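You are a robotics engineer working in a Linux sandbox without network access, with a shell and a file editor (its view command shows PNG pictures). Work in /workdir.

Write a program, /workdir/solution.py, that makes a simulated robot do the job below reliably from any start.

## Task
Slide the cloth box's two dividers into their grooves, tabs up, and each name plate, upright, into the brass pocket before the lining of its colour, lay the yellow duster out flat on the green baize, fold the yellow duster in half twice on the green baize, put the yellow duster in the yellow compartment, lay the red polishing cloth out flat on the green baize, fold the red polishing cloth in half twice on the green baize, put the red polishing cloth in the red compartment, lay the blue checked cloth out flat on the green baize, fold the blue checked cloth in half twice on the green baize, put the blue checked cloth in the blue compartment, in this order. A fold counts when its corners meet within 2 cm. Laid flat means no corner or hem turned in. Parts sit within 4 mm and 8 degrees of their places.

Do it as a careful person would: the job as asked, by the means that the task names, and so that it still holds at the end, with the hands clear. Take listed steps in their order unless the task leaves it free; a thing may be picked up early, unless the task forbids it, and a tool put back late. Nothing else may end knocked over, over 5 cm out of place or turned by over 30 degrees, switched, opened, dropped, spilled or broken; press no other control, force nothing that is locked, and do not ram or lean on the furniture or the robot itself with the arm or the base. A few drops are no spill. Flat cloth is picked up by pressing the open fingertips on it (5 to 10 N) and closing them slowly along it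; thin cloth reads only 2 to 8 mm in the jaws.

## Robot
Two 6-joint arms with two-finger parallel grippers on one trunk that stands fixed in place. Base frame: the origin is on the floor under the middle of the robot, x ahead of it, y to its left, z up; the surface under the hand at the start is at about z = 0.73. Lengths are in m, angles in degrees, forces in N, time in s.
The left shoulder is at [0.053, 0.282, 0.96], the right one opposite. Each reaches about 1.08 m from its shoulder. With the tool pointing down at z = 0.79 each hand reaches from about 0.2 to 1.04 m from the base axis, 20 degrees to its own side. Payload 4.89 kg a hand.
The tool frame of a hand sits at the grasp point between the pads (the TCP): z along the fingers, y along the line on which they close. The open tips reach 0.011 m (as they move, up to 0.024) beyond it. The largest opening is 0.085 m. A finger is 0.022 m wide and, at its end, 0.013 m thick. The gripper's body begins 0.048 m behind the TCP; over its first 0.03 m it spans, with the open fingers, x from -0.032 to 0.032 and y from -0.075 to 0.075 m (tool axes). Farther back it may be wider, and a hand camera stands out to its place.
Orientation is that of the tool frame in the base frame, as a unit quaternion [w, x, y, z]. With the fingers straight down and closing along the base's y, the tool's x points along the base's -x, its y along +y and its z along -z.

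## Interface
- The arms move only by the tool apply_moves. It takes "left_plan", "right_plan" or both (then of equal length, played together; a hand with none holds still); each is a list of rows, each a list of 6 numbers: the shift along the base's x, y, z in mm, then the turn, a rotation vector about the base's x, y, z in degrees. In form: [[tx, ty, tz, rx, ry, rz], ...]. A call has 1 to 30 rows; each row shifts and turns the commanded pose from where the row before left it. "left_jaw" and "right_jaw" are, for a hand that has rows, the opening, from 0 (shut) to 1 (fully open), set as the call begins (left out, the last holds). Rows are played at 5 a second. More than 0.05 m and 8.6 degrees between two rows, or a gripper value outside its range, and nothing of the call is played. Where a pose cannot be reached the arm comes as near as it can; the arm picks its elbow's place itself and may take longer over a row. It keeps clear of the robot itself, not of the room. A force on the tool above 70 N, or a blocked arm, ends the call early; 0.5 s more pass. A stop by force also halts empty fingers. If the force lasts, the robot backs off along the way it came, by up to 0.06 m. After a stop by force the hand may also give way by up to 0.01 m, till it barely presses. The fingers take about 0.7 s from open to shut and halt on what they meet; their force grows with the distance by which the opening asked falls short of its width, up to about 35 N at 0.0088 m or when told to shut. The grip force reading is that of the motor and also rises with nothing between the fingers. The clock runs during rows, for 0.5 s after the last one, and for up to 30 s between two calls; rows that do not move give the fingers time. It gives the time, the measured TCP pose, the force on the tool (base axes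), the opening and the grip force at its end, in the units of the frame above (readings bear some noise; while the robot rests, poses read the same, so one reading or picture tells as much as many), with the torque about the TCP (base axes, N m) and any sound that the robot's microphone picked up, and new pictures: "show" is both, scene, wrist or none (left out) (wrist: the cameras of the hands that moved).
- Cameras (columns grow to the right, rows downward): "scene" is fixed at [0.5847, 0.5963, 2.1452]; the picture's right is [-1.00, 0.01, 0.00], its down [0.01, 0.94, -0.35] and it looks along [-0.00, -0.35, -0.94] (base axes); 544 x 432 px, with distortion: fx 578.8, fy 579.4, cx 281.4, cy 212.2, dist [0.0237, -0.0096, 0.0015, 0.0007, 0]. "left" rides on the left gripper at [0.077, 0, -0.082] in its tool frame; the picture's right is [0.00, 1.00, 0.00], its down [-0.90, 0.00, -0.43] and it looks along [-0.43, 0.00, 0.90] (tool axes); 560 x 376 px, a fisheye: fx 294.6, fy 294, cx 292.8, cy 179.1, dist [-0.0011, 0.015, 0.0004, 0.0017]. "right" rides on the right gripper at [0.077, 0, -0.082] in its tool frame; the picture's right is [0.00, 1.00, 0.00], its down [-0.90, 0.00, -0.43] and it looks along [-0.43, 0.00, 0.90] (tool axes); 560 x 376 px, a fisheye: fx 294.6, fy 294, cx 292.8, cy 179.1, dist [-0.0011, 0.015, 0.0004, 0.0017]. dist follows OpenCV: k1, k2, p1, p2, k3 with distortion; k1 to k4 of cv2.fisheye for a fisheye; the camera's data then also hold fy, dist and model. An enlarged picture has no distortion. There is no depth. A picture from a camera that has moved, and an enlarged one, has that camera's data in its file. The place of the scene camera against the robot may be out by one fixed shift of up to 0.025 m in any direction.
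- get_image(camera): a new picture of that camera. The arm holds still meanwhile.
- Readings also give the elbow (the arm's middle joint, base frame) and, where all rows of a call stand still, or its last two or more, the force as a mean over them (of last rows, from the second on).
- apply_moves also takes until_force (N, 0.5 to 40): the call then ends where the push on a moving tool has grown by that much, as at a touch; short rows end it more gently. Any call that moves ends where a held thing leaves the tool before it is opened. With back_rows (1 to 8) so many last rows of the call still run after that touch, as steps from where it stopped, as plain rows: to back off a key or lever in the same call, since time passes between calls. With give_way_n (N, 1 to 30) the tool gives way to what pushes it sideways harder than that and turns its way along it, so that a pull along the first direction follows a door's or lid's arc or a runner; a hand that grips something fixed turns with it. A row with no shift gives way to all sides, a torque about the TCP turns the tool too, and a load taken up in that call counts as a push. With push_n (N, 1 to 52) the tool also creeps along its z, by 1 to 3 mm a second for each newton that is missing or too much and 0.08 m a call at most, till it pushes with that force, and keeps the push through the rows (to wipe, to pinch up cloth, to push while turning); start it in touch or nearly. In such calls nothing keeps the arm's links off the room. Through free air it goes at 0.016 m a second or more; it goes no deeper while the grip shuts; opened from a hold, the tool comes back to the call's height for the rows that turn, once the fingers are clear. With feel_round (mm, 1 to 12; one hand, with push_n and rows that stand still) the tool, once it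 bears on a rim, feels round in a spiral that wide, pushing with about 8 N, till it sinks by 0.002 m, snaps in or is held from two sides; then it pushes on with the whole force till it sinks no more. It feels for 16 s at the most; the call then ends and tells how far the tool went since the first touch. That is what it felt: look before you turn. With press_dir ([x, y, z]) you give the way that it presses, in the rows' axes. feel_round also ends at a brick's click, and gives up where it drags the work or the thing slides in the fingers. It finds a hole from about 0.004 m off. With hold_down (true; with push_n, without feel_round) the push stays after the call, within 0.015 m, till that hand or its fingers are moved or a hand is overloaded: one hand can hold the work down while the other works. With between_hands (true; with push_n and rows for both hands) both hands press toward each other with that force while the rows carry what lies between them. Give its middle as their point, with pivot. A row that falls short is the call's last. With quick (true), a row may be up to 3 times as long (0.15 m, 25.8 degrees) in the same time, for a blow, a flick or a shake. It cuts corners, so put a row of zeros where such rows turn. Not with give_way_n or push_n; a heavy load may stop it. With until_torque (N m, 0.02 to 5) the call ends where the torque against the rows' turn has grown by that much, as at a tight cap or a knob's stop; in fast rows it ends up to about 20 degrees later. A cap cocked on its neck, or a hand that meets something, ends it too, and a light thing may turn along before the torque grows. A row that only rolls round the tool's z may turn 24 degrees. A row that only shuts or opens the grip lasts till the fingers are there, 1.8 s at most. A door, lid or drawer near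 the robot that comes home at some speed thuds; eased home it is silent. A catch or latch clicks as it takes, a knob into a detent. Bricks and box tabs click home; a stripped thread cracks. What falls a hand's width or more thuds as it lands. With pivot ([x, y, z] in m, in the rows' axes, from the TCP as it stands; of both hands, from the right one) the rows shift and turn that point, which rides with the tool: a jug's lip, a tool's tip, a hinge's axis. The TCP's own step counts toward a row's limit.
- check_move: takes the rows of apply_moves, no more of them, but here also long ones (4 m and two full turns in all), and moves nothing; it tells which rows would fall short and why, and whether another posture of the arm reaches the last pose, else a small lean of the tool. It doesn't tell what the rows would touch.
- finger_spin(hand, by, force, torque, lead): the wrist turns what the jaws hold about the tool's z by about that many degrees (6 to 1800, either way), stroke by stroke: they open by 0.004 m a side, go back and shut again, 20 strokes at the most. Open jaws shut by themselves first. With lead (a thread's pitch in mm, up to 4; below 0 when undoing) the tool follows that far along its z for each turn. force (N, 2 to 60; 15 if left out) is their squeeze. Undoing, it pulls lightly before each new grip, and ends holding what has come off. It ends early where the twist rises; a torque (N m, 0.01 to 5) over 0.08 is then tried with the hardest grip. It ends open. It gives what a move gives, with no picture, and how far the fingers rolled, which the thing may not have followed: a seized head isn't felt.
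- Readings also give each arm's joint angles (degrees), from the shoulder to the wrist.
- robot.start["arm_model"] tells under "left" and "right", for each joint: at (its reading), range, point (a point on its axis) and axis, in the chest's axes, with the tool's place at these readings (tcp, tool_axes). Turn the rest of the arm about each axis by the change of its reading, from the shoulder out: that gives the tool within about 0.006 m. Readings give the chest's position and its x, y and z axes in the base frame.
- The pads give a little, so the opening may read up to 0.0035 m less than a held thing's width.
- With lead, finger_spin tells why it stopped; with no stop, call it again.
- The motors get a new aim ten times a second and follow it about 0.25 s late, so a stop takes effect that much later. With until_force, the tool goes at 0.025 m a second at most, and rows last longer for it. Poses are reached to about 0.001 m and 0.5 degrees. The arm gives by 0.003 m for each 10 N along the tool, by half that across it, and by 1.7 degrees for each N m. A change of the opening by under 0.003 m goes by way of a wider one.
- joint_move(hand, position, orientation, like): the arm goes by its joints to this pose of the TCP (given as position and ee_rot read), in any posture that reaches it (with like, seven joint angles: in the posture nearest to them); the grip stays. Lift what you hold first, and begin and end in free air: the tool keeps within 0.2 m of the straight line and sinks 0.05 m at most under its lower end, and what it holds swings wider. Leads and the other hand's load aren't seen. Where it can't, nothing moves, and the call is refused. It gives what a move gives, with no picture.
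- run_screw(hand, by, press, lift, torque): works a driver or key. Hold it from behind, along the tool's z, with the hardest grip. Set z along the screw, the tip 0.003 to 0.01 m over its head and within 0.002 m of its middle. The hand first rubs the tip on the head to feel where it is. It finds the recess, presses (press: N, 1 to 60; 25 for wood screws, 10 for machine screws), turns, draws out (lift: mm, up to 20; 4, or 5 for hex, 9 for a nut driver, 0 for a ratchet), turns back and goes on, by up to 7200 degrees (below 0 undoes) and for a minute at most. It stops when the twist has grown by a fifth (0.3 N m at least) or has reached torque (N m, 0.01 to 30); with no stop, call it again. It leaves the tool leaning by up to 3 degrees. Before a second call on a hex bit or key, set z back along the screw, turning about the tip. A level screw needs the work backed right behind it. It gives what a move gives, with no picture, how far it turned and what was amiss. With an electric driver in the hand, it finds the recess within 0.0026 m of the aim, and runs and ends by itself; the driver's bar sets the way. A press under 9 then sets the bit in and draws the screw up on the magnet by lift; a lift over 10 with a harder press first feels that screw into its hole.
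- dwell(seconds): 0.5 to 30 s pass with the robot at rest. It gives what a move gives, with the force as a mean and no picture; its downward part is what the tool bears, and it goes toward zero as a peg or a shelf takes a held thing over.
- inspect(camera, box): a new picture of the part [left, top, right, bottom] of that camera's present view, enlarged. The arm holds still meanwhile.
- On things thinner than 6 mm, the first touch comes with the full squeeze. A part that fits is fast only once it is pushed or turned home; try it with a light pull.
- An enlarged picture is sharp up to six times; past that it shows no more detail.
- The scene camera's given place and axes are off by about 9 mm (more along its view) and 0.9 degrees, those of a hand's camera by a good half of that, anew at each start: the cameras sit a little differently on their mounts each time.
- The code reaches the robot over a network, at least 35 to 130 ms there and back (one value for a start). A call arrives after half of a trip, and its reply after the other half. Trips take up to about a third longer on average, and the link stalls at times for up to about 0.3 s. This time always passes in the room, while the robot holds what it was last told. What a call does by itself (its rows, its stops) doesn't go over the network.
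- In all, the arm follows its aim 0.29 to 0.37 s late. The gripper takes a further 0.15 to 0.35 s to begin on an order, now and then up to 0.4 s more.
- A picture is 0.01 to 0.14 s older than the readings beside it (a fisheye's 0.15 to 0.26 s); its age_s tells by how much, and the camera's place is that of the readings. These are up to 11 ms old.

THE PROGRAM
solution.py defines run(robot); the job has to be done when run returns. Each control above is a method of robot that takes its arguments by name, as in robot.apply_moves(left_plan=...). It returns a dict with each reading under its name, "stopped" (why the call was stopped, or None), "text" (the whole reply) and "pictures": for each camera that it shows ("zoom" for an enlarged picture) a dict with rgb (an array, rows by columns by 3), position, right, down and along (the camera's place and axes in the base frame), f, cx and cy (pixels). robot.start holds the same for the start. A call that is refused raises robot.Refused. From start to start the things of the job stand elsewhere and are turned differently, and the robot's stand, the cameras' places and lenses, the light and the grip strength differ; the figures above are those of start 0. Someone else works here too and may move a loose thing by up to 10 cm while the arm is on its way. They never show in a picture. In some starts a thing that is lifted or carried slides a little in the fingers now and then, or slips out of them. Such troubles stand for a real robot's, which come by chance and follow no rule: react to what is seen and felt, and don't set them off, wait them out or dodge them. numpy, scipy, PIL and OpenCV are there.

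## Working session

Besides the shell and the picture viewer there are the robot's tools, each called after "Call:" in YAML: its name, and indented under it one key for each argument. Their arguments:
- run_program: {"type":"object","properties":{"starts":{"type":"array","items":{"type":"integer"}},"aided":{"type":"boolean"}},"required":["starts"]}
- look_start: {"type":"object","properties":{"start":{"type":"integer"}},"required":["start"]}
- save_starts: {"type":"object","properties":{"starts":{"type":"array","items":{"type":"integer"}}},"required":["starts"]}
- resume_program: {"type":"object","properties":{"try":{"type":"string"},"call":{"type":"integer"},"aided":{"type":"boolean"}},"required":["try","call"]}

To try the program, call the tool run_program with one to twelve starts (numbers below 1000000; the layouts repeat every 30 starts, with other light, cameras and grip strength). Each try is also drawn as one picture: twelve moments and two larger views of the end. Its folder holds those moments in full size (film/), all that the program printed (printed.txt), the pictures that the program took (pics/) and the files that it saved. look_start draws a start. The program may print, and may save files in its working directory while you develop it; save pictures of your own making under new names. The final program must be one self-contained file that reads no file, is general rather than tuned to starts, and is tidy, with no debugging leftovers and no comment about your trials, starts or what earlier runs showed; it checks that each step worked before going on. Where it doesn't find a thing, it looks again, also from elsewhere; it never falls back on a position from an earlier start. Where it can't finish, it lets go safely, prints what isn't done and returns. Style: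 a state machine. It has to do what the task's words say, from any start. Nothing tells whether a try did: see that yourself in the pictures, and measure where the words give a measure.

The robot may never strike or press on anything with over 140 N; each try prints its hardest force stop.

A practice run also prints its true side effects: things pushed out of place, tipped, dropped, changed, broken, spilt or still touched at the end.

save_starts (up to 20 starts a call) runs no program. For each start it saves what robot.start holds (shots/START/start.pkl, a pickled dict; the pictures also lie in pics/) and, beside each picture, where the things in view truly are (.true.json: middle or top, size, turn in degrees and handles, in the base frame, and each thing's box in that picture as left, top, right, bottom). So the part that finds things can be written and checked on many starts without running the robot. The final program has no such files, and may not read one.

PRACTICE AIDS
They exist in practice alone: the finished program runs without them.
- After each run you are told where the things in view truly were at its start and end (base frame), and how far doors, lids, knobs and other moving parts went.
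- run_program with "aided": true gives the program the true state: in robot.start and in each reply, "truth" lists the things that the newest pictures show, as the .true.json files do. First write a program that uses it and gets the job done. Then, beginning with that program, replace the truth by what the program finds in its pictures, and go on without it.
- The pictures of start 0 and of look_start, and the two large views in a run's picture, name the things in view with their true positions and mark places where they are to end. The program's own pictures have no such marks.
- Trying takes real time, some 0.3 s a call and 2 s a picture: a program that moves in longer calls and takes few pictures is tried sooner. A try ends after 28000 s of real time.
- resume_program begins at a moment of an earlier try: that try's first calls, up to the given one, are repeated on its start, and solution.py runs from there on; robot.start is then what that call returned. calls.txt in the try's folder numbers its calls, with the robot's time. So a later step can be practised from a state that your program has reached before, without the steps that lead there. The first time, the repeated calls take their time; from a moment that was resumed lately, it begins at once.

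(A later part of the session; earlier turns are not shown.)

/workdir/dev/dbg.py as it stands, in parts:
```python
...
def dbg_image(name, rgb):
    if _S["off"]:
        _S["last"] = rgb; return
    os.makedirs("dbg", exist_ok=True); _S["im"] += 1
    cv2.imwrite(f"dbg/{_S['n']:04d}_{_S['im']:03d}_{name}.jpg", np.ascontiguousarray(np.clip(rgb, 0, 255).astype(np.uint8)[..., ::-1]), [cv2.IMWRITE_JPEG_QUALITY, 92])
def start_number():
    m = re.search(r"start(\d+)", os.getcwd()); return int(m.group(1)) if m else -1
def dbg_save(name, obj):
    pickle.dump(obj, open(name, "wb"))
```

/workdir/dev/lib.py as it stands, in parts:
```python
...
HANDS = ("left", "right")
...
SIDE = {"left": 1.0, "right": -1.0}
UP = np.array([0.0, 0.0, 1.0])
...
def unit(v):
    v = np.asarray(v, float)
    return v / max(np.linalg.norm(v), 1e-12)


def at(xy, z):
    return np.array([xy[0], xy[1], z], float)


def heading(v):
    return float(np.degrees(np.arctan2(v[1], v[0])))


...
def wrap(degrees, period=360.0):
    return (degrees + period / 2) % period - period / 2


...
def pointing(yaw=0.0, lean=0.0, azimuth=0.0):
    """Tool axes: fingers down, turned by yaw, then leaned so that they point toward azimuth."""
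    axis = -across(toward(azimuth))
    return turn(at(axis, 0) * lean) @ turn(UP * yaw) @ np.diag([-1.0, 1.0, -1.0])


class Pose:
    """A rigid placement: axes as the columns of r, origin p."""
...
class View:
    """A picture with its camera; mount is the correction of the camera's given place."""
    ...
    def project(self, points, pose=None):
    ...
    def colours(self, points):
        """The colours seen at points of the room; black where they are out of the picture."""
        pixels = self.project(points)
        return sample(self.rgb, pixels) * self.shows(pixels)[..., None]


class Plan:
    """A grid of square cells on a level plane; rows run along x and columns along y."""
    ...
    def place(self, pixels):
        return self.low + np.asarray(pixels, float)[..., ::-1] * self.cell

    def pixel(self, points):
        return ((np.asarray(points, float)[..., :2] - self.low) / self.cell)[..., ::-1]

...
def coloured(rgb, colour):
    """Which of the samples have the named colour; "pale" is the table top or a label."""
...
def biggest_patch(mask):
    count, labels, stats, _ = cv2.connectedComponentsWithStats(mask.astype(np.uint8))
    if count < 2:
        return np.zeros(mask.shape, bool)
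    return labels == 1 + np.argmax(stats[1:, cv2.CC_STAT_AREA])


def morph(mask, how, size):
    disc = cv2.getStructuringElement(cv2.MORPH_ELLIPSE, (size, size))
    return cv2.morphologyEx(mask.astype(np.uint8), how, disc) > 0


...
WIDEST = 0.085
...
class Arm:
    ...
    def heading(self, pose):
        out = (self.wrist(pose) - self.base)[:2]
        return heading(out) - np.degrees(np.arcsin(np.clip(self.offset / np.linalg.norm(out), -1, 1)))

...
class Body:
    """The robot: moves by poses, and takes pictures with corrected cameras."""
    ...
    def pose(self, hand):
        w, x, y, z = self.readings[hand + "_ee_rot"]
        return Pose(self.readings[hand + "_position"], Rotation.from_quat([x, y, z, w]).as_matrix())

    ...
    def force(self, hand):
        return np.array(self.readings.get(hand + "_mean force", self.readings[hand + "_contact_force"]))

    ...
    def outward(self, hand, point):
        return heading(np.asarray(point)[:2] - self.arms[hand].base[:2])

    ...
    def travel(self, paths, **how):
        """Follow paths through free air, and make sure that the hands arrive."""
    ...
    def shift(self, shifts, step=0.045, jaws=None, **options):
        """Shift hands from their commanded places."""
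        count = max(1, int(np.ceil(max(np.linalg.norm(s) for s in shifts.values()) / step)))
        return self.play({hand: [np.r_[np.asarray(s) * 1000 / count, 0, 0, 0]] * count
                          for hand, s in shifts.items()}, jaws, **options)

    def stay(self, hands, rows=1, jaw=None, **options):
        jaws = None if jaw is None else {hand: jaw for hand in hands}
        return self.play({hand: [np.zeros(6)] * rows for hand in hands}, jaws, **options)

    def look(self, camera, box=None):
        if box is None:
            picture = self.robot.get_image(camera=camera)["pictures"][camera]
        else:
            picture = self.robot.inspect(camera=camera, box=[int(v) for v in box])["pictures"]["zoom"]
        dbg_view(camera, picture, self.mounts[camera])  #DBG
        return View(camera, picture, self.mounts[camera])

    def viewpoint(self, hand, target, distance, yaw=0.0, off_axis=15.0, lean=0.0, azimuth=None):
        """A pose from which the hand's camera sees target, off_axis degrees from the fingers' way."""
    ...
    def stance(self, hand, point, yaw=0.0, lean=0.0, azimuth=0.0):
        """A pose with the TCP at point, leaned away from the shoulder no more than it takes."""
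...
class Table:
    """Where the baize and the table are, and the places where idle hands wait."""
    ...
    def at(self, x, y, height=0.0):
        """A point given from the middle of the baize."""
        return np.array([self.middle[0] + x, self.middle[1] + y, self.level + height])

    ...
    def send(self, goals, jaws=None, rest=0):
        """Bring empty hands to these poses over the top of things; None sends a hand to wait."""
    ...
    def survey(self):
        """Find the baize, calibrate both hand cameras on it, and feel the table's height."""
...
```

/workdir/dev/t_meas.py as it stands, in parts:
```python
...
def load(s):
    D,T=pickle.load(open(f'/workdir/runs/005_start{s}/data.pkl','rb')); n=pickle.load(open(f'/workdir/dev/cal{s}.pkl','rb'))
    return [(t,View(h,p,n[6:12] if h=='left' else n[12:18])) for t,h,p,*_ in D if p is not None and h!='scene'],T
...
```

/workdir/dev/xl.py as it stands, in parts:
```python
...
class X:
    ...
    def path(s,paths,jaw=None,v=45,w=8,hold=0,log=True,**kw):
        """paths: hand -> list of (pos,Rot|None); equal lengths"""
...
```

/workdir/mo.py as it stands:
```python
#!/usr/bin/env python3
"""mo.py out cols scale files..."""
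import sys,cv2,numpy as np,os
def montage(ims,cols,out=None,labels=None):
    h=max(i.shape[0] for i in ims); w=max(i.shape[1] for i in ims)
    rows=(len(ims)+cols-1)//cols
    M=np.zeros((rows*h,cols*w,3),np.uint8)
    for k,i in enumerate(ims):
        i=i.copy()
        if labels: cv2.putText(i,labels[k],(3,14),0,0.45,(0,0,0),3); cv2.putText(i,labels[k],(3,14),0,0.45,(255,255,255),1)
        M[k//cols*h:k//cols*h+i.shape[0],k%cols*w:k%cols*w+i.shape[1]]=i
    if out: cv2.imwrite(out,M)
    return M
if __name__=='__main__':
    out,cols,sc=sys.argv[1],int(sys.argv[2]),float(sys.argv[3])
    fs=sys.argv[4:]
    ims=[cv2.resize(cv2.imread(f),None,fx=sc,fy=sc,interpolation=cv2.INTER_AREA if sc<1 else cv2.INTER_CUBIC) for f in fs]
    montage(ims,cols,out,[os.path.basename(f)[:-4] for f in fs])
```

View /workdir/v/a.png

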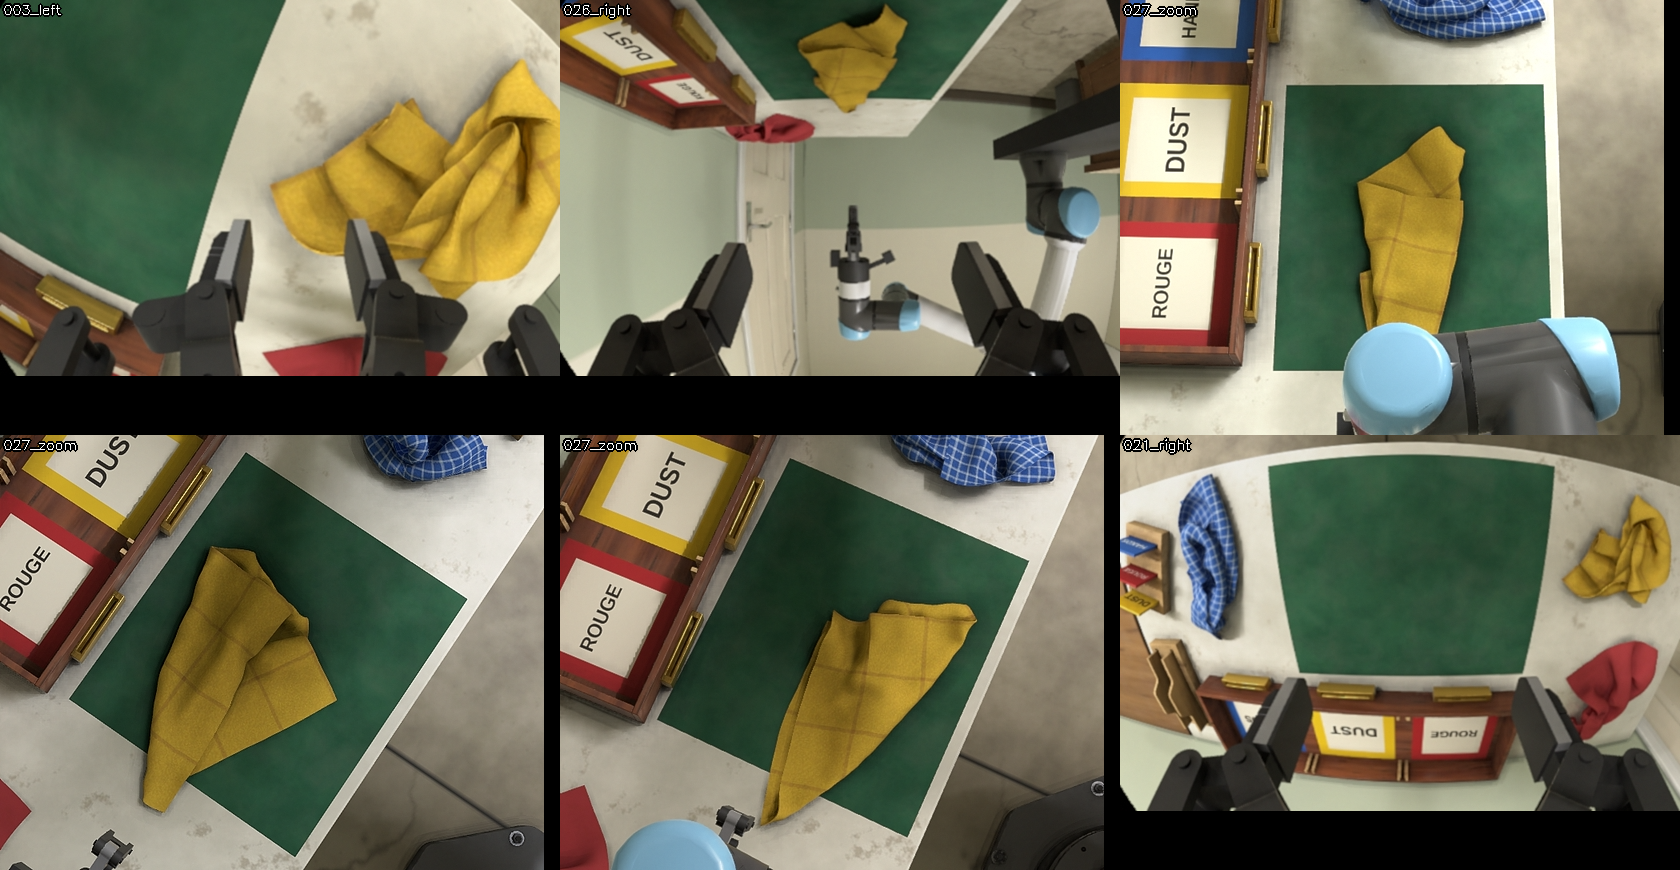

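```bash
cd /workdir; cat > exp/common.py <<'E'
import pickle, os
def setup(robot):
    body=Body(robot); table=Table(body)
    f=f'/workdir/dev/cal/{start_number()}.pkl'
    if os.path.exists(f):
        m,table.middle,table.level,table.near=pickle.load(open(f,'rb')); body.mounts.update(m)
    else:
        table.survey(); dbg_save(f,(body.mounts,table.middle,table.level,table.near))
    return body,table
def scene(body,table,half=0.3):
    v=View('scene',pickle.load(open(f'/workdir/shots/{start_number()}/start.pkl','rb'))['pictures']['scene'])
    c=v.project(table.at(0,0,0.03)); r=half*v.focal[0]/np.linalg.norm(v.pose.p-table.at(0,0))
    return body.look('scene',[max(c[0]-r*1.25,0),max(c[1]-r,0),min(c[0]+r*1.25,543),min(c[1]+r,431)])
def plan_image(view,table,name,marks=(),half=(0.2,0.26),centre=None):
    c=table.middle if centre is None else centre[:2]
    plan=Plan(c-half,c+half,table.level+0.002,0.001)
    im=np.ascontiguousarray(view.colours(plan.points))
    for m in marks: cv2.circle(im,tuple(int(x) for x in plan.pixel(m)),5,(255,0,255),1)
    dbg_image(name,im[::-1,::-1])
def outline(view,table,colour,centre=None,half=(0.2,0.26)):
    c=table.middle if centre is None else centre[:2]
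    plan=Plan(c-half,c+half,table.level+0.002,0.001)
    m=biggest_patch(morph(morph(coloured(view.colours(plan.points),colour),cv2.MORPH_CLOSE,7),cv2.MORPH_OPEN,3))
    cs,_=cv2.findContours(m.astype(np.uint8),cv2.RETR_EXTERNAL,cv2.CHAIN_APPROX_NONE)
    return plan.place(max(cs,key=len)[:,0]),m.sum()*1e-6
def pinch(body,table,poses,width=0.04,high=0.05):
    hands=list(poses)
    table.send({h:Pose(at(p.p,table.level+0.125),p.r) for h,p in poses.items()},jaws={h:width for h in hands})
    body.travel({h:[Pose(at(p.p,table.level+high),p.r)] for h,p in poses.items()},step=0.03)
    for h in hands:
        body.shift({h:-(high-0.015)*UP},step=0.005,until_force=4)
    body.stay(hands,3,push_n=7)
    body.stay(hands,6,jaw=0,push_n=7)
E
cat > build.py <<'E'
#!/usr/bin/env python3
"""build.py [experiment.py ...] : development build;  build.py final : the clean file"""
import sys,glob,re
args=sys.argv[1:]
parts=[open(f).read().rstrip('\n')+'\n' for f in sorted(glob.glob('/workdir/src/*.py'))]
src='\n\n'.join(parts)
hook="import sys; sys.path.insert(0, '/workdir/dev'); from dbg import *; from dbg import _S\n"
open('/workdir/dev/lib.py','w').write(hook+src)
if args==['final']:
    src=''.join(l for l in src.splitlines(True) if not l.rstrip().endswith('#DBG'))
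    assert 'dbg' not in src.lower()
else:
    src=hook+src+''.join('\n\n'+open(a).read() for a in (['/workdir/exp/common.py']+args if args else []))
open('/workdir/solution.py','w').write(src)
compile(src,'solution.py','exec')
E
cat > exp/e2.py <<'E'
def run(robot):
    body,table=setup(robot)
    tr={t['name']:t for t in robot.start['truth']}
    c=np.array(tr['yellow duster']['middle'])
    table.send({'right':None,'left':body.viewpoint('left',at(c,table.level),0.33,0,14)},rest=2)
    v=body.look('left'); o,area=outline(v,table,'yellow',c,(0.2,0.2)); m=o.mean(0)
    k=np.argmax(np.linalg.norm(o-m,axis=1)); d=unit(m-o[k]); p=o[k]+0.02*d
    plan_image(v,table,'heap',[p],(0.2,0.2),c)
    pinch(body,table,{'left':Pose(at(p,0),pointing(wrap(heading(d)+90,180)))})
    r=body.pose('left').r
    x0=table.near-table.middle[0]-0.06
    body.travel({'left':[Pose(at(p,table.level+0.42),r),Pose(table.at(x0,0.1,0.42),pointing(0))]})
    scene(body,table)
    body.travel({'left':[Pose(table.at(x0,0.1,0.12),pointing(0)),Pose(table.at(x0+0.06,0.1,0.06),pointing(0))]},step=0.04)
    body.travel({'left':[Pose(table.at(0.13,0.1,0.08),pointing(0)),Pose(table.at(0.15,0.1,0.20),pointing(0))]},step=0.03)
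    table.send({'right':body.viewpoint('right',table.at(-0.03,0.05),0.36,0,14,20,90)},rest=2)
    v=body.look('right'); plan_image(v,table,'lay1'); scene(body,table)
E
python3 build.py exp/e2.py
```

```text
(no output)
```

Call:
run_program:
  starts: [0,1,2,4]
  aided: true

```text
start 0: the program crashed; ended at 0 s after 0 calls; force stops 0; side effects: none; picture: runs/007_start0/film.png
truly, at the start (base frame, m): cloth box middle [0.885, -0.061, 0.755], turned -91.0 degrees; divider middle [0.816, -0.378, 0.768], turned -88.0 degrees; divider middle [0.818, -0.422, 0.768], turned -88.0 degrees; red name plate middle [0.58, -0.386, 0.766], turned -109.0 degrees; yellow name plate middle [0.625, -0.402, 0.766], turned -109.0 degrees; blue name plate middle [0.535, -0.37, 0.766], turned -109.0 degrees; yellow duster middle [0.57, 0.346, 0.747]; green baize top [0.618, 0.04, 0.73], turned -90.0 degrees; yellow compartment top [0.892, -0.061, 0.736], turned -91.0 degrees; red polishing cloth middle [0.835, 0.399, 0.746]; red compartment top [0.897, 0.115, 0.736], turned -91.0 degrees; blue checked cloth middle [0.592, -0.246, 0.744]; blue compartment top [0.888, -0.237, 0.736], turned -91.0 degrees; plate block middle [0.58, -0.386, 0.74], turned -109.0 degrees; slotted block middle [0.817, -0.4, 0.74], turned -88.0 degrees
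truly, at the end (base frame, m): cloth box middle [0.885, -0.061, 0.755], turned -91.0 degrees; divider middle [0.816, -0.378, 0.768], turned -88.0 degrees; divider middle [0.818, -0.422, 0.768], turned -88.0 degrees; red name plate middle [0.58, -0.386, 0.766], turned -109.0 degrees; yellow name plate middle [0.625, -0.402, 0.766], turned -109.0 degrees; blue name plate middle [0.535, -0.37, 0.766], turned -109.0 degrees; yellow duster middle [0.57, 0.346, 0.747]; green baize top [0.618, 0.04, 0.73], turned -90.0 degrees; yellow compartment top [0.892, -0.061, 0.736], turned -91.0 degrees; red polishing cloth middle [0.835, 0.399, 0.746]; red compartment top [0.897, 0.115, 0.736], turned -91.0 degrees; blue checked cloth middle [0.592, -0.246, 0.744]; blue compartment top [0.888, -0.237, 0.736], turned -91.0 degrees; plate block middle [0.58, -0.386, 0.74], turned -109.0 degrees; slotted block middle [0.817, -0.4, 0.74], turned -88.0 degrees
Traceback (most recent call last):
  File "solution.py", line 681, in run
    c=np.array(tr['yellow duster']['middle'])
               ~~~~~~~~~~~~~~~~~~~^^^^^^^^^^
KeyError: 'middle'

start 1: the program crashed; ended at 31 s after 23 calls; force stops 0; side effects: none; picture: runs/007_start1/film.png
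truly, at the start (base frame, m): cloth box middle [0.886, -0.194, 0.755], turned -89.0 degrees; divider middle [0.829, -0.519, 0.768], turned -82.0 degrees; divider middle [0.836, -0.562, 0.768], turned -82.0 degrees; red name plate middle [0.58, -0.53, 0.766], turned -99.0 degrees; yellow name plate middle [0.628, -0.538, 0.766], turned -99.0 degrees; blue name plate middle [0.533, -0.523, 0.766], turned -99.0 degrees; yellow duster middle [0.6, 0.272, 0.746]; green baize top [0.618, -0.11, 0.73], turned -90.0 degrees; yellow compartment top [0.893, -0.193, 0.736], turned -89.0 degrees; red polishing cloth middle [0.848, 0.239, 0.747]; red compartment top [0.89, -0.017, 0.736], turned -89.0 degrees; blue checked cloth middle [0.639, -0.41, 0.754]; blue compartment top [0.896, -0.369, 0.736], turned -89.0 degrees; plate block middle [0.58, -0.53, 0.74], turned -99.0 degrees
truly, at the end (base frame, m): cloth box middle [0.886, -0.194, 0.755], turned -89.0 degrees; divider middle [0.829, -0.519, 0.768], turned -82.0 degrees; divider middle [0.836, -0.562, 0.768], turned -82.0 degrees; red name plate middle [0.58, -0.53, 0.766], turned -99.0 degrees; yellow name plate middle [0.628, -0.538, 0.766], turned -99.0 degrees; blue name plate middle [0.533, -0.523, 0.766], turned -99.0 degrees; yellow duster middle [0.6, 0.272, 0.746]; green baize top [0.618, -0.11, 0.73], turned -90.0 degrees; yellow compartment top [0.893, -0.193, 0.736], turned -89.0 degrees; red polishing cloth middle [0.848, 0.239, 0.747]; red compartment top [0.89, -0.017, 0.736], turned -89.0 degrees; blue checked cloth middle [0.639, -0.41, 0.754]; blue compartment top [0.896, -0.369, 0.736], turned -89.0 degrees; plate block middle [0.58, -0.53, 0.74], turned -99.0 degrees; slotted block middle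 [0.832, -0.541, 0.74], turned -82.0 degrees
Traceback (most recent call last):
  File "solution.py", line 681, in run
    c=np.array(tr['yellow duster']['middle'])
               ~~~~~~~~~~~~~~~~~~~^^^^^^^^^^
KeyError: 'middle'

start 2: the program crashed; ended at 30 s after 23 calls; force stops 0; side effects: none; picture: runs/007_start2/film.png
truly, at the start (base frame, m): cloth box middle [0.83, -0.139, 0.755], turned -88.0 degrees; divider middle [0.765, -0.483, 0.768], turned -87.0 degrees; divider middle [0.767, -0.527, 0.768], turned -87.0 degrees; red name plate middle [0.522, -0.473, 0.766], turned -104.0 degrees; yellow name plate middle [0.568, -0.485, 0.766], turned -104.0 degrees; blue name plate middle [0.475, -0.462, 0.766], turned -104.0 degrees; yellow duster middle [0.49, 0.344, 0.746]; green baize top [0.568, -0.06, 0.73], turned -90.0 degrees; yellow compartment top [0.837, -0.139, 0.736], turned -88.0 degrees; red polishing cloth middle [0.8, 0.322, 0.746]; red compartment top [0.83, 0.037, 0.736], turned -88.0 degrees; blue checked cloth middle [0.563, -0.331, 0.746]; blue compartment top [0.845, -0.315, 0.736], turned -88.0 degrees; plate block middle [0.522, -0.473, 0.74], turned -104.0 degrees; slotted block middle [0.766, -0.505, 0.74], turned -87.0 degrees
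truly, at the end (base frame, m): cloth box middle [0.83, -0.139, 0.755], turned -88.0 degrees; divider middle [0.765, -0.483, 0.768], turned -87.0 degrees; divider middle [0.767, -0.527, 0.768], turned -87.0 degrees; red name plate middle [0.522, -0.473, 0.766], turned -104.0 degrees; yellow name plate middle [0.568, -0.485, 0.766], turned -104.0 degrees; blue name plate middle [0.475, -0.462, 0.766], turned -104.0 degrees; yellow duster middle [0.49, 0.344, 0.746]; green baize top [0.568, -0.06, 0.73], turned -90.0 degrees; yellow compartment top [0.837, -0.139, 0.736], turned -88.0 degrees; red polishing cloth middle [0.8, 0.322, 0.746]; red compartment top [0.83, 0.037, 0.736], turned -88.0 degrees; blue checked cloth middle [0.563, -0.331, 0.746]; blue compartment top [0.845, -0.315, 0.736], turned -88.0 degrees; plate block middle [0.522, -0.473, 0.74], turned -104.0 degrees; slotted block middle [0.766, -0.505, 0.74], turned -87.0 degrees
Traceback (most recent call last):
  File "solution.py", line 681, in run
    c=np.array(tr['yellow duster']['middle'])
               ~~~~~~~~~~~~~~~~~~~^^^^^^^^^^
KeyError: 'middle'

start 4: the program crashed; ended at 32 s after 23 calls; force stops 0; side effects: none; picture: runs/007_start4/film.png
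truly, at the start (base frame, m): cloth box middle [0.788, 0.026, 0.755], turned -91.0 degrees; divider middle [0.673, -0.308, 0.768], turned -101.0 degrees; divider middle [0.664, -0.351, 0.768], turned -101.0 degrees; red name plate middle [0.452, -0.309, 0.766], turned -79.0 degrees; yellow name plate middle [0.499, -0.3, 0.766], turned -79.0 degrees; blue name plate middle [0.405, -0.318, 0.766], turned -79.0 degrees; yellow duster middle [0.457, 0.5, 0.747]; green baize top [0.517, 0.09, 0.73], turned -90.0 degrees; yellow compartment top [0.794, 0.026, 0.736], turned -91.0 degrees; red polishing cloth middle [0.738, 0.412, 0.746]; red compartment top [0.796, 0.202, 0.736], turned -91.0 degrees; blue checked cloth middle [0.511, -0.19, 0.748]; blue compartment top [0.792, -0.15, 0.736], turned -91.0 degrees; slotted block middle [0.668, -0.33, 0.74], turned -101.0 degrees; plate block middle [0.452, -0.309, 0.74], turned -79.0 degrees
truly, at the end (base frame, m): cloth box middle [0.788, 0.026, 0.755], turned -91.0 degrees; divider middle [0.673, -0.308, 0.768], turned -101.0 degrees; divider middle [0.664, -0.351, 0.768], turned -101.0 degrees; red name plate middle [0.452, -0.309, 0.766], turned -79.0 degrees; yellow name plate middle [0.499, -0.3, 0.766], turned -79.0 degrees; blue name plate middle [0.405, -0.318, 0.766], turned -79.0 degrees; yellow duster middle [0.457, 0.5, 0.747]; green baize top [0.517, 0.09, 0.73], turned -90.0 degrees; yellow compartment top [0.794, 0.026, 0.736], turned -91.0 degrees; red polishing cloth middle [0.738, 0.412, 0.746]; red compartment top [0.796, 0.202, 0.736], turned -91.0 degrees; blue checked cloth middle [0.511, -0.19, 0.748]; blue compartment top [0.792, -0.15, 0.736], turned -91.0 degrees; plate block middle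 [0.452, -0.309, 0.74], turned -79.0 degrees; slotted block middle [0.668, -0.33, 0.74], turned -101.0 degrees
Traceback (most recent call last):
  File "solution.py", line 681, in run
    c=np.array(tr['yellow duster']['middle'])
               ~~~~~~~~~~~~~~~~~~~^^^^^^^^^^
KeyError: 'middle'
```

```bash
cd /workdir; python3 - <<'E'
s=open('exp/e2.py').read()
s=s.replace("""    tr={t['name']:t for t in robot.start['truth']}
    c=np.array(tr['yellow duster']['middle'])
""","""    c=table.at(-0.05,0.36)
""")
open('exp/e2.py','w').write(s)
E
python3 build.py exp/e2.py
```

```text
(no output)
```

Call:
run_program:
  starts: [0,1]
  aided: true

```text
start 0: the program ran to its end; ended at 24 s after 14 calls; force stops 0; side effects: duster is still touched; picture: runs/008_start0/film.png
truly, at the start (base frame, m): cloth box middle [0.885, -0.061, 0.755], turned -91.0 degrees; divider middle [0.816, -0.378, 0.768], turned -88.0 degrees; divider middle [0.818, -0.422, 0.768], turned -88.0 degrees; red name plate middle [0.58, -0.386, 0.766], turned -109.0 degrees; yellow name plate middle [0.625, -0.402, 0.766], turned -109.0 degrees; blue name plate middle [0.535, -0.37, 0.766], turned -109.0 degrees; yellow duster middle [0.57, 0.346, 0.747]; green baize top [0.618, 0.04, 0.73], turned -90.0 degrees; yellow compartment top [0.892, -0.061, 0.736], turned -91.0 degrees; red polishing cloth middle [0.835, 0.399, 0.746]; red compartment top [0.897, 0.115, 0.736], turned -91.0 degrees; blue checked cloth middle [0.592, -0.246, 0.744]; blue compartment top [0.888, -0.237, 0.736], turned -91.0 degrees; plate block middle [0.58, -0.386, 0.74], turned -109.0 degrees; slotted block middle [0.817, -0.4, 0.74], turned -88.0 degrees
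truly, at the end (base frame, m): cloth box middle [0.885, -0.061, 0.755], turned -91.0 degrees; divider middle [0.816, -0.378, 0.768], turned -88.0 degrees; divider middle [0.818, -0.422, 0.768], turned -88.0 degrees; red name plate middle [0.58, -0.386, 0.766], turned -109.0 degrees; yellow name plate middle [0.625, -0.402, 0.766], turned -109.0 degrees; yellow duster middle [0.698, 0.138, 0.775]; green baize top [0.618, 0.04, 0.73], turned -90.0 degrees; yellow compartment top [0.892, -0.061, 0.736], turned -91.0 degrees; red polishing cloth middle [0.835, 0.399, 0.746]; red compartment top [0.897, 0.115, 0.736], turned -91.0 degrees; blue checked cloth middle [0.592, -0.246, 0.744]; blue compartment top [0.888, -0.237, 0.736], turned -91.0 degrees

start 1: the program ran to its end; ended at 29 s after 14 calls; force stops 0; side effects: duster is still touched; picture: runs/008_start1/film.png
truly, at the start (base frame, m): cloth box middle [0.886, -0.194, 0.755], turned -89.0 degrees; divider middle [0.829, -0.519, 0.768], turned -82.0 degrees; divider middle [0.836, -0.562, 0.768], turned -82.0 degrees; red name plate middle [0.58, -0.53, 0.766], turned -99.0 degrees; yellow name plate middle [0.628, -0.538, 0.766], turned -99.0 degrees; blue name plate middle [0.533, -0.523, 0.766], turned -99.0 degrees; yellow duster middle [0.6, 0.272, 0.746]; green baize top [0.618, -0.11, 0.73], turned -90.0 degrees; yellow compartment top [0.893, -0.193, 0.736], turned -89.0 degrees; red polishing cloth middle [0.848, 0.239, 0.747]; red compartment top [0.89, -0.017, 0.736], turned -89.0 degrees; blue checked cloth middle [0.639, -0.41, 0.754]; blue compartment top [0.896, -0.369, 0.736], turned -89.0 degrees; plate block middle [0.58, -0.53, 0.74], turned -99.0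 degrees
truly, at the end (base frame, m): cloth box middle [0.886, -0.194, 0.755], turned -89.0 degrees; divider middle [0.829, -0.519, 0.768], turned -82.0 degrees; divider middle [0.836, -0.562, 0.768], turned -82.0 degrees; red name plate middle [0.58, -0.53, 0.766], turned -99.0 degrees; yellow name plate middle [0.628, -0.538, 0.766], turned -99.0 degrees; yellow duster middle [0.683, -0.014, 0.77]; green baize top [0.618, -0.11, 0.73], turned -90.0 degrees; yellow compartment top [0.893, -0.193, 0.736], turned -89.0 degrees; red polishing cloth middle [0.848, 0.239, 0.747]; red compartment top [0.89, -0.017, 0.736], turned -89.0 degrees; blue checked cloth middle [0.639, -0.41, 0.754]; blue compartment top [0.896, -0.369, 0.736], turned -89.0 degrees; plate block middle [0.58, -0.53, 0.74], turned -99.0 degrees
```

```bash
cd /workdir; cat > sh.sh <<'E'
#!/bin/bash
# sh.sh cols scale globs...  -> v/a.png
c=$1; s=$2; shift; shift
python3 /workdir/mo.py /workdir/v/a.png $c $s "$@"
E
chmod +x sh.sh; ./sh.sh 4 0.8 runs/008_start0/dbg/* runs/008_start0/pics/*zoom.png runs/008_start1/dbg/* runs/008_start1/pics/*zoom.png; cut -c1-220 runs/008_start0/log.txt
```

```text
[c1 t2 r1]   mv  R4 [ 0.5779 -0.3186  0.98  ] F[-0.57, -0.83, -0.71] w85.2 L4 [0.5644 0.4005 0.9683] F[0.0, 1.49, 0.0] w85.2 {'quick': True} 
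[c2 t2 r2]   look left
[c3 t4 r3]   mv  L3 [0.6131 0.2654 0.8542] F[0.0, 0.2, 0.2] w39.9 {'quick': True} 
[c4 t5 r5]   mv  L3 [0.6117 0.2675 0.7816] F[-1.1, 0.6, 0.1] w39.9  
[c5 t7 r8]   mv  L8 [0.6123 0.2675 0.7559] F[-1.0, -0.2, 2.9] w39.9 {'until_force': 4} ["stopped in row 8 (left hand): the force on the tool changed by as much as was asked; the commanded pose now lies on the row's line,
[c6 t9 r11]   mv  L3 [0.6125 0.2674 0.7554] F[-0.68, -0.27, 5.07] w40.7 {'push_n': 7} 
[c7 t11 r15]   mv  L6 [0.6131 0.2681 0.7573] F[-1.01, 0.21, 7.77] w1.2 {'push_n': 7} 
[c8 t15 r23]   mv  L15 [0.3901 0.1407 1.1467] F[0.2, -0.6, 0.0] w1.2  
[c9 t15 r24]   look scene
[c10 t18 r29]   mv  L11 [0.451  0.1387 0.7901] F[0.2, 0.6, -0.2] w1.2  
[c11 t22 r38]   mv  L15 [0.7681 0.1406 0.929 ] F[0.1, 0.1, 0.0] w1.2  
[c12 t24 r41]   mv  R6 [ 0.5783 -0.0006  0.9805] F[0.59, 1.74, 0.23] w85.2 {'quick': True} 
[c13 t24 r43]   look right
[c14 t24 r44]   look scene
```

View /workdir/v/a.png

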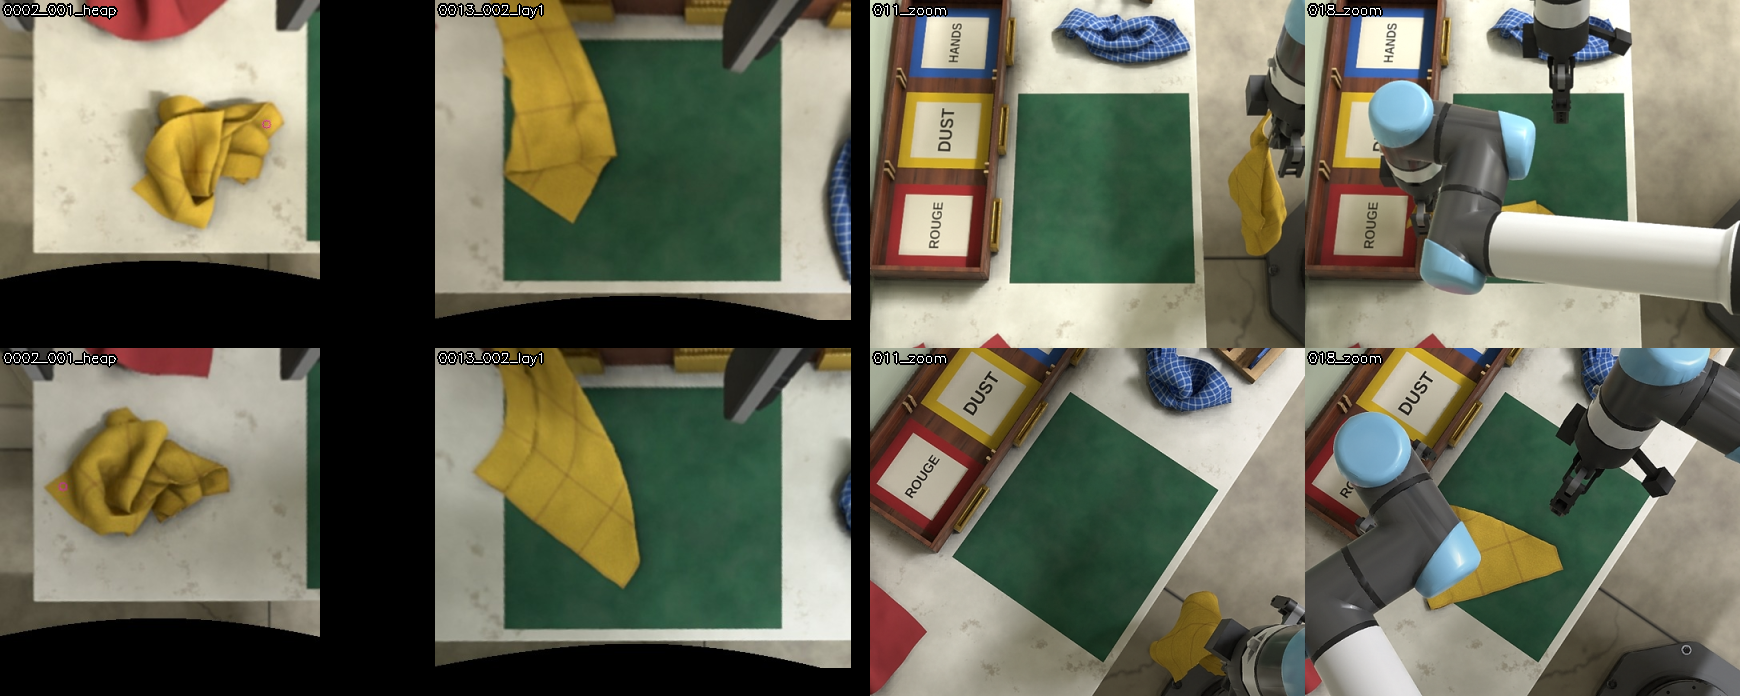

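```bash
cd /workdir; python3 - <<'E'
s=open('exp/common.py').read()
s=s.replace("""    body=Body(robot); table=Table(body)
""","""    if 'arm_model' not in robot.start or 'left_position' not in robot.start:
        st=pickle.load(open(f'/workdir/shots/{start_number()}/start.pkl','rb'))
        r=robot.apply_moves(left_plan=[[0]*6])
        r['arm_model']=st['arm_model']; r['chest position']=st['chest position']; robot.start=r
    body=Body(robot); table=Table(body)
""")
s+='''
def tail(o,r=0.03):
    k=np.argmin(o[:,0]); n=len(o)
    def walk(s):
        j=k
        while np.linalg.norm(o[j%n]-o[k])<r: j+=s
        return unit(o[j%n]-o[k])
    a,b=walk(1),walk(-1)
    dbg('tail',o[k],np.degrees(np.arccos(a@b)))
    return o[k],unit(a+b)
def grip_pose(body,hand,p,d,z):
    best=None
    for off in (90,-90):
        yaw=wrap(heading(d)+off)
        c=abs(wrap(yaw-body.outward(hand,p)))+0.5*abs(wrap(-135*SIDE[hand]+off-body.outward(hand,p)))
        if best is None or c<best[0]: best=(c,yaw,off)
    return body.stance(hand,at(p,z),best[1]),best[2]
def lay_two(body,table,off,name,final=False,start=0.17,inw=135):
    x0=table.near-table.middle[0]-0.06
    def P(h,x,d,z): return Pose(table.at(x,SIDE[h]*d/2,z),pointing(wrap(-inw*SIDE[h]+off[h])))
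    up={h:Pose(at(body.pose(h).p,table.level+0.30),body.pose(h).r) for h in HANDS}
    mid=(up['left'].p+up['right'].p)/2
    up={h:Pose(mid+unit(up[h].p-mid)*0.10,up[h].r) for h in HANDS}
    body.travel({h:[up[h],P(h,x0,0.2,0.33)] for h in HANDS},step=0.035)
    body.shift({h:[0,0.075*SIDE[h],0] for h in HANDS},step=0.005,until_force=3)
    body.stay(HANDS,2)
    d=body.pose('left').p[1]-body.pose('right').p[1]; dbg('taut',d,body.force('left'),body.force('right'))
    d-=0.006
    scene(body,table)
    body.travel({h:[P(h,x0,d,0.11),P(h,x0+0.06,d,0.06)] for h in HANDS},step=0.04)
    body.travel({h:[P(h,0.08,d,0.05),P(h,0.115,d,0.032)] for h in HANDS},step=0.03)
    return d
def top_view(body,table,h,name):
    table.send({h:body.viewpoint(h,table.at(-0.0,0.0),0.36,0,14,20,-90*SIDE[h])},rest=2,jaws={h:WIDEST})
    v=body.look(h); plan_image(v,table,name); return v
'''
open('exp/common.py','w').write(s)
E
cat > exp/e3.py <<'E'
def run(robot):
    body,table=setup(robot)
    colour='yellow'; h1,h2='left','right'
    v=body.look(h2); o,area=outline(v,table,colour)
    tip,d=tail(o); off={h1:90}
    pose,off[h2]=grip_pose(body,h2,tip+0.022*d,d,table.level+0.025)
    pinch(body,table,{h2:pose},0.03)
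    body.look(h2)
    lay_two(body,table,off,'lay2')
    body.stay([h1],3,jaw=0.04); body.shift({h1:0.1*UP})
    v=top_view(body,table,h1,'lay2'); o,area=outline(v,table,colour)
    tip,d=tail(o)
    pose,off[h1]=grip_pose(body,h1,tip+0.022*d,d,table.level+0.025)
    pinch(body,table,{h1:pose},0.03)
    body.look(h1)
    lay_two(body,table,off,'lay3')
    body.look(h1); body.look(h2)
    body.stay(HANDS,3,jaw=0.03); body.shift({h:0.1*UP for h in HANDS})
    table.send({h2:None})
    v=top_view(body,table,h1,'lay3'); o,area=outline(v,table,colour); dbg('area',area)
E
python3 build.py exp/e3.py
```

```text
(no output)
```

Call:
resume_program:
  try: "008_start0"
  call: 14
  aided: true

```text
start 0: the program ran to its end; ended at 95 s after 36 calls; force stops 0; side effects: none; picture: runs/009_start0/film.png
truly, at the start (base frame, m): cloth box middle [0.885, -0.061, 0.755], turned -91.0 degrees; divider middle [0.816, -0.378, 0.768], turned -88.0 degrees; divider middle [0.818, -0.422, 0.768], turned -88.0 degrees; red name plate middle [0.58, -0.386, 0.766], turned -109.0 degrees; yellow name plate middle [0.625, -0.402, 0.766], turned -109.0 degrees; blue name plate middle [0.535, -0.37, 0.766], turned -109.0 degrees; yellow duster middle [0.57, 0.346, 0.747]; green baize top [0.618, 0.04, 0.73], turned -90.0 degrees; yellow compartment top [0.892, -0.061, 0.736], turned -91.0 degrees; red polishing cloth middle [0.835, 0.399, 0.746]; red compartment top [0.897, 0.115, 0.736], turned -91.0 degrees; blue checked cloth middle [0.592, -0.246, 0.744]; blue compartment top [0.888, -0.237, 0.736], turned -91.0 degrees; plate block middle [0.58, -0.386, 0.74], turned -109.0 degrees; slotted block middle [0.817, -0.4, 0.74], turned -88.0 degrees
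truly, at the end (base frame, m): cloth box middle [0.885, -0.061, 0.755], turned -91.0 degrees; divider middle [0.816, -0.378, 0.768], turned -88.0 degrees; divider middle [0.818, -0.422, 0.768], turned -88.0 degrees; red name plate middle [0.58, -0.386, 0.766], turned -109.0 degrees; yellow name plate middle [0.625, -0.402, 0.766], turned -109.0 degrees; blue name plate middle [0.535, -0.37, 0.766], turned -109.0 degrees; yellow duster middle [0.572, 0.208, 0.73]; green baize top [0.618, 0.04, 0.73], turned -90.0 degrees; yellow compartment top [0.892, -0.061, 0.736], turned -91.0 degrees; red polishing cloth middle [0.835, 0.399, 0.746]; red compartment top [0.897, 0.115, 0.736], turned -91.0 degrees; blue checked cloth middle [0.592, -0.246, 0.744]; blue compartment top [0.888, -0.237, 0.736], turned -91.0 degrees; plate block middle [0.58, -0.386, 0.74], turned -109.0 degrees; slotted block middle [0.817, -0.4, 0.74], turned -88.0 degrees
```

```bash
cd /workdir; ls runs/009_start0/pics/*.png | tr '\n' ' '; ./sh.sh 4 0.8 runs/009_start0/dbg/* $(ls runs/009_start0/pics/*.png | tail -n 9); cut -c1-250 runs/009_start0/log.txt
```

```text
runs/009_start0/pics/019_zoom.png runs/009_start0/pics/020_right.png runs/009_start0/pics/028_right.png runs/009_start0/pics/033_zoom.png runs/009_start0/pics/041_left.png runs/009_start0/pics/049_left.png runs/009_start0/pics/054_zoom.png runs/009_start0/pics/058_left.png runs/009_start0/pics/059_right.png runs/009_start0/pics/065_left.png [c1 t0 r46]   look right
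[c1 t0 r46] tail [0.5546 0.072 ] 90.92703526977239
[c2 t26 r48]   mv  R5 [0.5744 0.0779 0.8561] F[0.2, 0.2, 0.3] w30.5 {'quick': True} 
[c3 t27 r50]   mv  R3 [0.5763 0.0775 0.7799] F[0.3, 0.5, -0.4] w30.5  
[c4 t29 r53]   mv  R8 [0.5764 0.0776 0.7556] F[0.2, 0.3, 1.6] w30.5 {'until_force': 4} ["stopped in row 8 (right hand): the force on the tool changed by as much as was asked; the commanded pose now lies on the row's line, as far along as the tool got
[c5 t31 r56]   mv  R3 [0.5764 0.0777 0.7554] F[-0.9, -0.73, 5.3] w30.5 {'push_n': 7} 
[c6 t37 r69]   mv  R6 [0.5769 0.0779 0.756 ] F[-0.05, 0.08, 7.24] w1.4 {'push_n': 7} 
[c7 t37 r70]   look right
[c8 t43 r79]   mv  L23 [0.3904 0.1411 1.0596] F[0.2, -0.5, 0.1] w1.4 R23 [ 0.3904 -0.0606  1.0563] F[0.1, 0.1, -0.4] w0.0  
[c9 t47 r86]   mv  L15 [0.3908 0.2158 1.0604] F[0.5, 0.0, -0.6] w1.4 R15 [ 0.3899 -0.1358  1.0564] F[0.1, 0.0, 0.1] w0.0 {'until_force': 3} 
[c10 t48 r87]   mv  L2 [0.3908 0.2158 1.0603] F[-0.19, -0.1, -0.3] w1.4 R2 [ 0.3898 -0.1356  1.0565] F[0.19, 0.37, -0.14] w0.0  
[c10 t48 r87] taut 0.3514 [-0.19 -0.1  -0.3 ] [ 0.19  0.37 -0.14]
[c11 t48 r88]   look scene
[c12 t50 r93]   mv  L8 [0.4507 0.2117 0.7903] F[0.5, 0.0, -0.2] w1.4 R8 [ 0.4509 -0.1337  0.7901] F[0.4, 0.3, -0.5] w0.0  
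[c13 t53 r100]   mv  L11 [0.7329 0.2136 0.7623] F[-0.7, 0.1, -0.1] w1.4 R11 [ 0.733  -0.1317  0.7621] F[0.5, 0.1, 1.0] w0.0  
[c14 t55 r103]   mv  L3 [0.7328 0.2137 0.7622] F[-0.17, 0.12, 0.14] w40.3  
[c15 t56 r105]   mv  L3 [0.7317 0.2133 0.8606] F[-0.3, 0.8, 0.0] w40.3  
[c16 t58 r107]   mv  L5 [0.6093 0.131  0.9832] F[-0.83, -0.84, 0.76] w85.4 {'quick': True} 
[c17 t58 r108]   look left
[c17 t58 r108] tail [0.4706 0.225 ] 141.4830736928972
[c18 t60 r110]   mv  L5 [0.4916 0.2213 0.855 ] F[-0.8, -0.5, -0.6] w30.0 {'quick': True} 
[c19 t62 r111]   mv  L3 [0.4927 0.221  0.7807] F[0.3, -0.2, -0.3] w30.0  
[c20 t64 r114]   mv  L8 [0.493  0.2218 0.7559] F[-0.7, 0.3, 1.0] w29.5 {'until_force': 4} ["stopped in row 8 (left hand): the force on the tool changed by as much as was asked; the commanded pose now lies on the row's line, as far along as the tool g
[c21 t65 r117]   mv  L3 [0.4928 0.2218 0.7555] F[-0.49, 0.4, 5.48] w29.8 {'push_n': 7} 
[c22 t72 r131]   mv  L6 [0.4926 0.2215 0.7563] F[-1.66, 0.64, 6.76] w3.0 {'push_n': 7} 
[c23 t72 r133]   look left
[c24 t78 r145]   mv  L25 [0.3919 0.1407 1.0576] F[0.0, -0.6, 0.7] w1.4 R25 [ 0.3908 -0.0613  1.0604] F[0.1, -0.1, 0.3] w0.0  
[c25 t82 r152]   mv  L15 [0.3919 0.2158 1.0576] F[-0.6, -0.1, 0.7] w1.4 R15 [ 0.391  -0.1356  1.0597] F[-0.4, -0.2, -0.5] w0.0 {'until_force': 3} 
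[c26 t83 r153]   mv  L2 [0.392  0.2158 1.0576] F[-0.07, 0.03, -0.08] w1.4 R2 [ 0.391  -0.1355  1.0597] F[-0.08, -0.02, -0.08] w0.0  
[c26 t83 r153] taut 0.3513 [-0.07  0.03 -0.08] [-0.08 -0.02 -0.08]
[c27 t83 r154]   look scene
[c28 t85 r159]   mv  L8 [0.4503 0.213  0.7895] F[0.1, 0.2, -0.7] w1.4 R8 [ 0.4503 -0.132   0.7912] F[0.5, 0.0, 0.0] w0.0  
[c29 t88 r166]   mv  L11 [0.7329 0.2123 0.7623] F[0.5, 0.0, -0.3] w1.4 R11 [ 0.7339 -0.1336  0.7616] F[-0.1, 0.0, -0.5] w0.0  
[c30 t88 r167]   look left
[c31 t88 r169]   look right
[c32 t90 r171]   mv  L3 [0.7327 0.2124 0.7621] F[-0.16, 0.34, 0.08] w29.7 R3 [ 0.7337 -0.1336  0.7615] F[0.03, 0.19, 0.16] w30.0  
[c33 t91 r173]   mv  L3 [0.7325 0.2133 0.8621] F[-1.3, -1.2, -0.7] w29.7 R3 [ 0.7336 -0.1336  0.862 ] F[-0.2, -0.5, 0.8] w30.0  
[c34 t93 r174]   mv  R4 [ 0.5773 -0.3201  0.9794] F[-0.1, -0.6, -0.5] w30.0 {'quick': True} 
[c35 t95 r175]   mv  L5 [0.6078 0.1314 0.983 ] F[-1.15, -0.62, 0.67] w85.4 {'quick': True} 
[c36 t95 r176]   look left
[c36 t95 r176] area 0.045252999999999995
```

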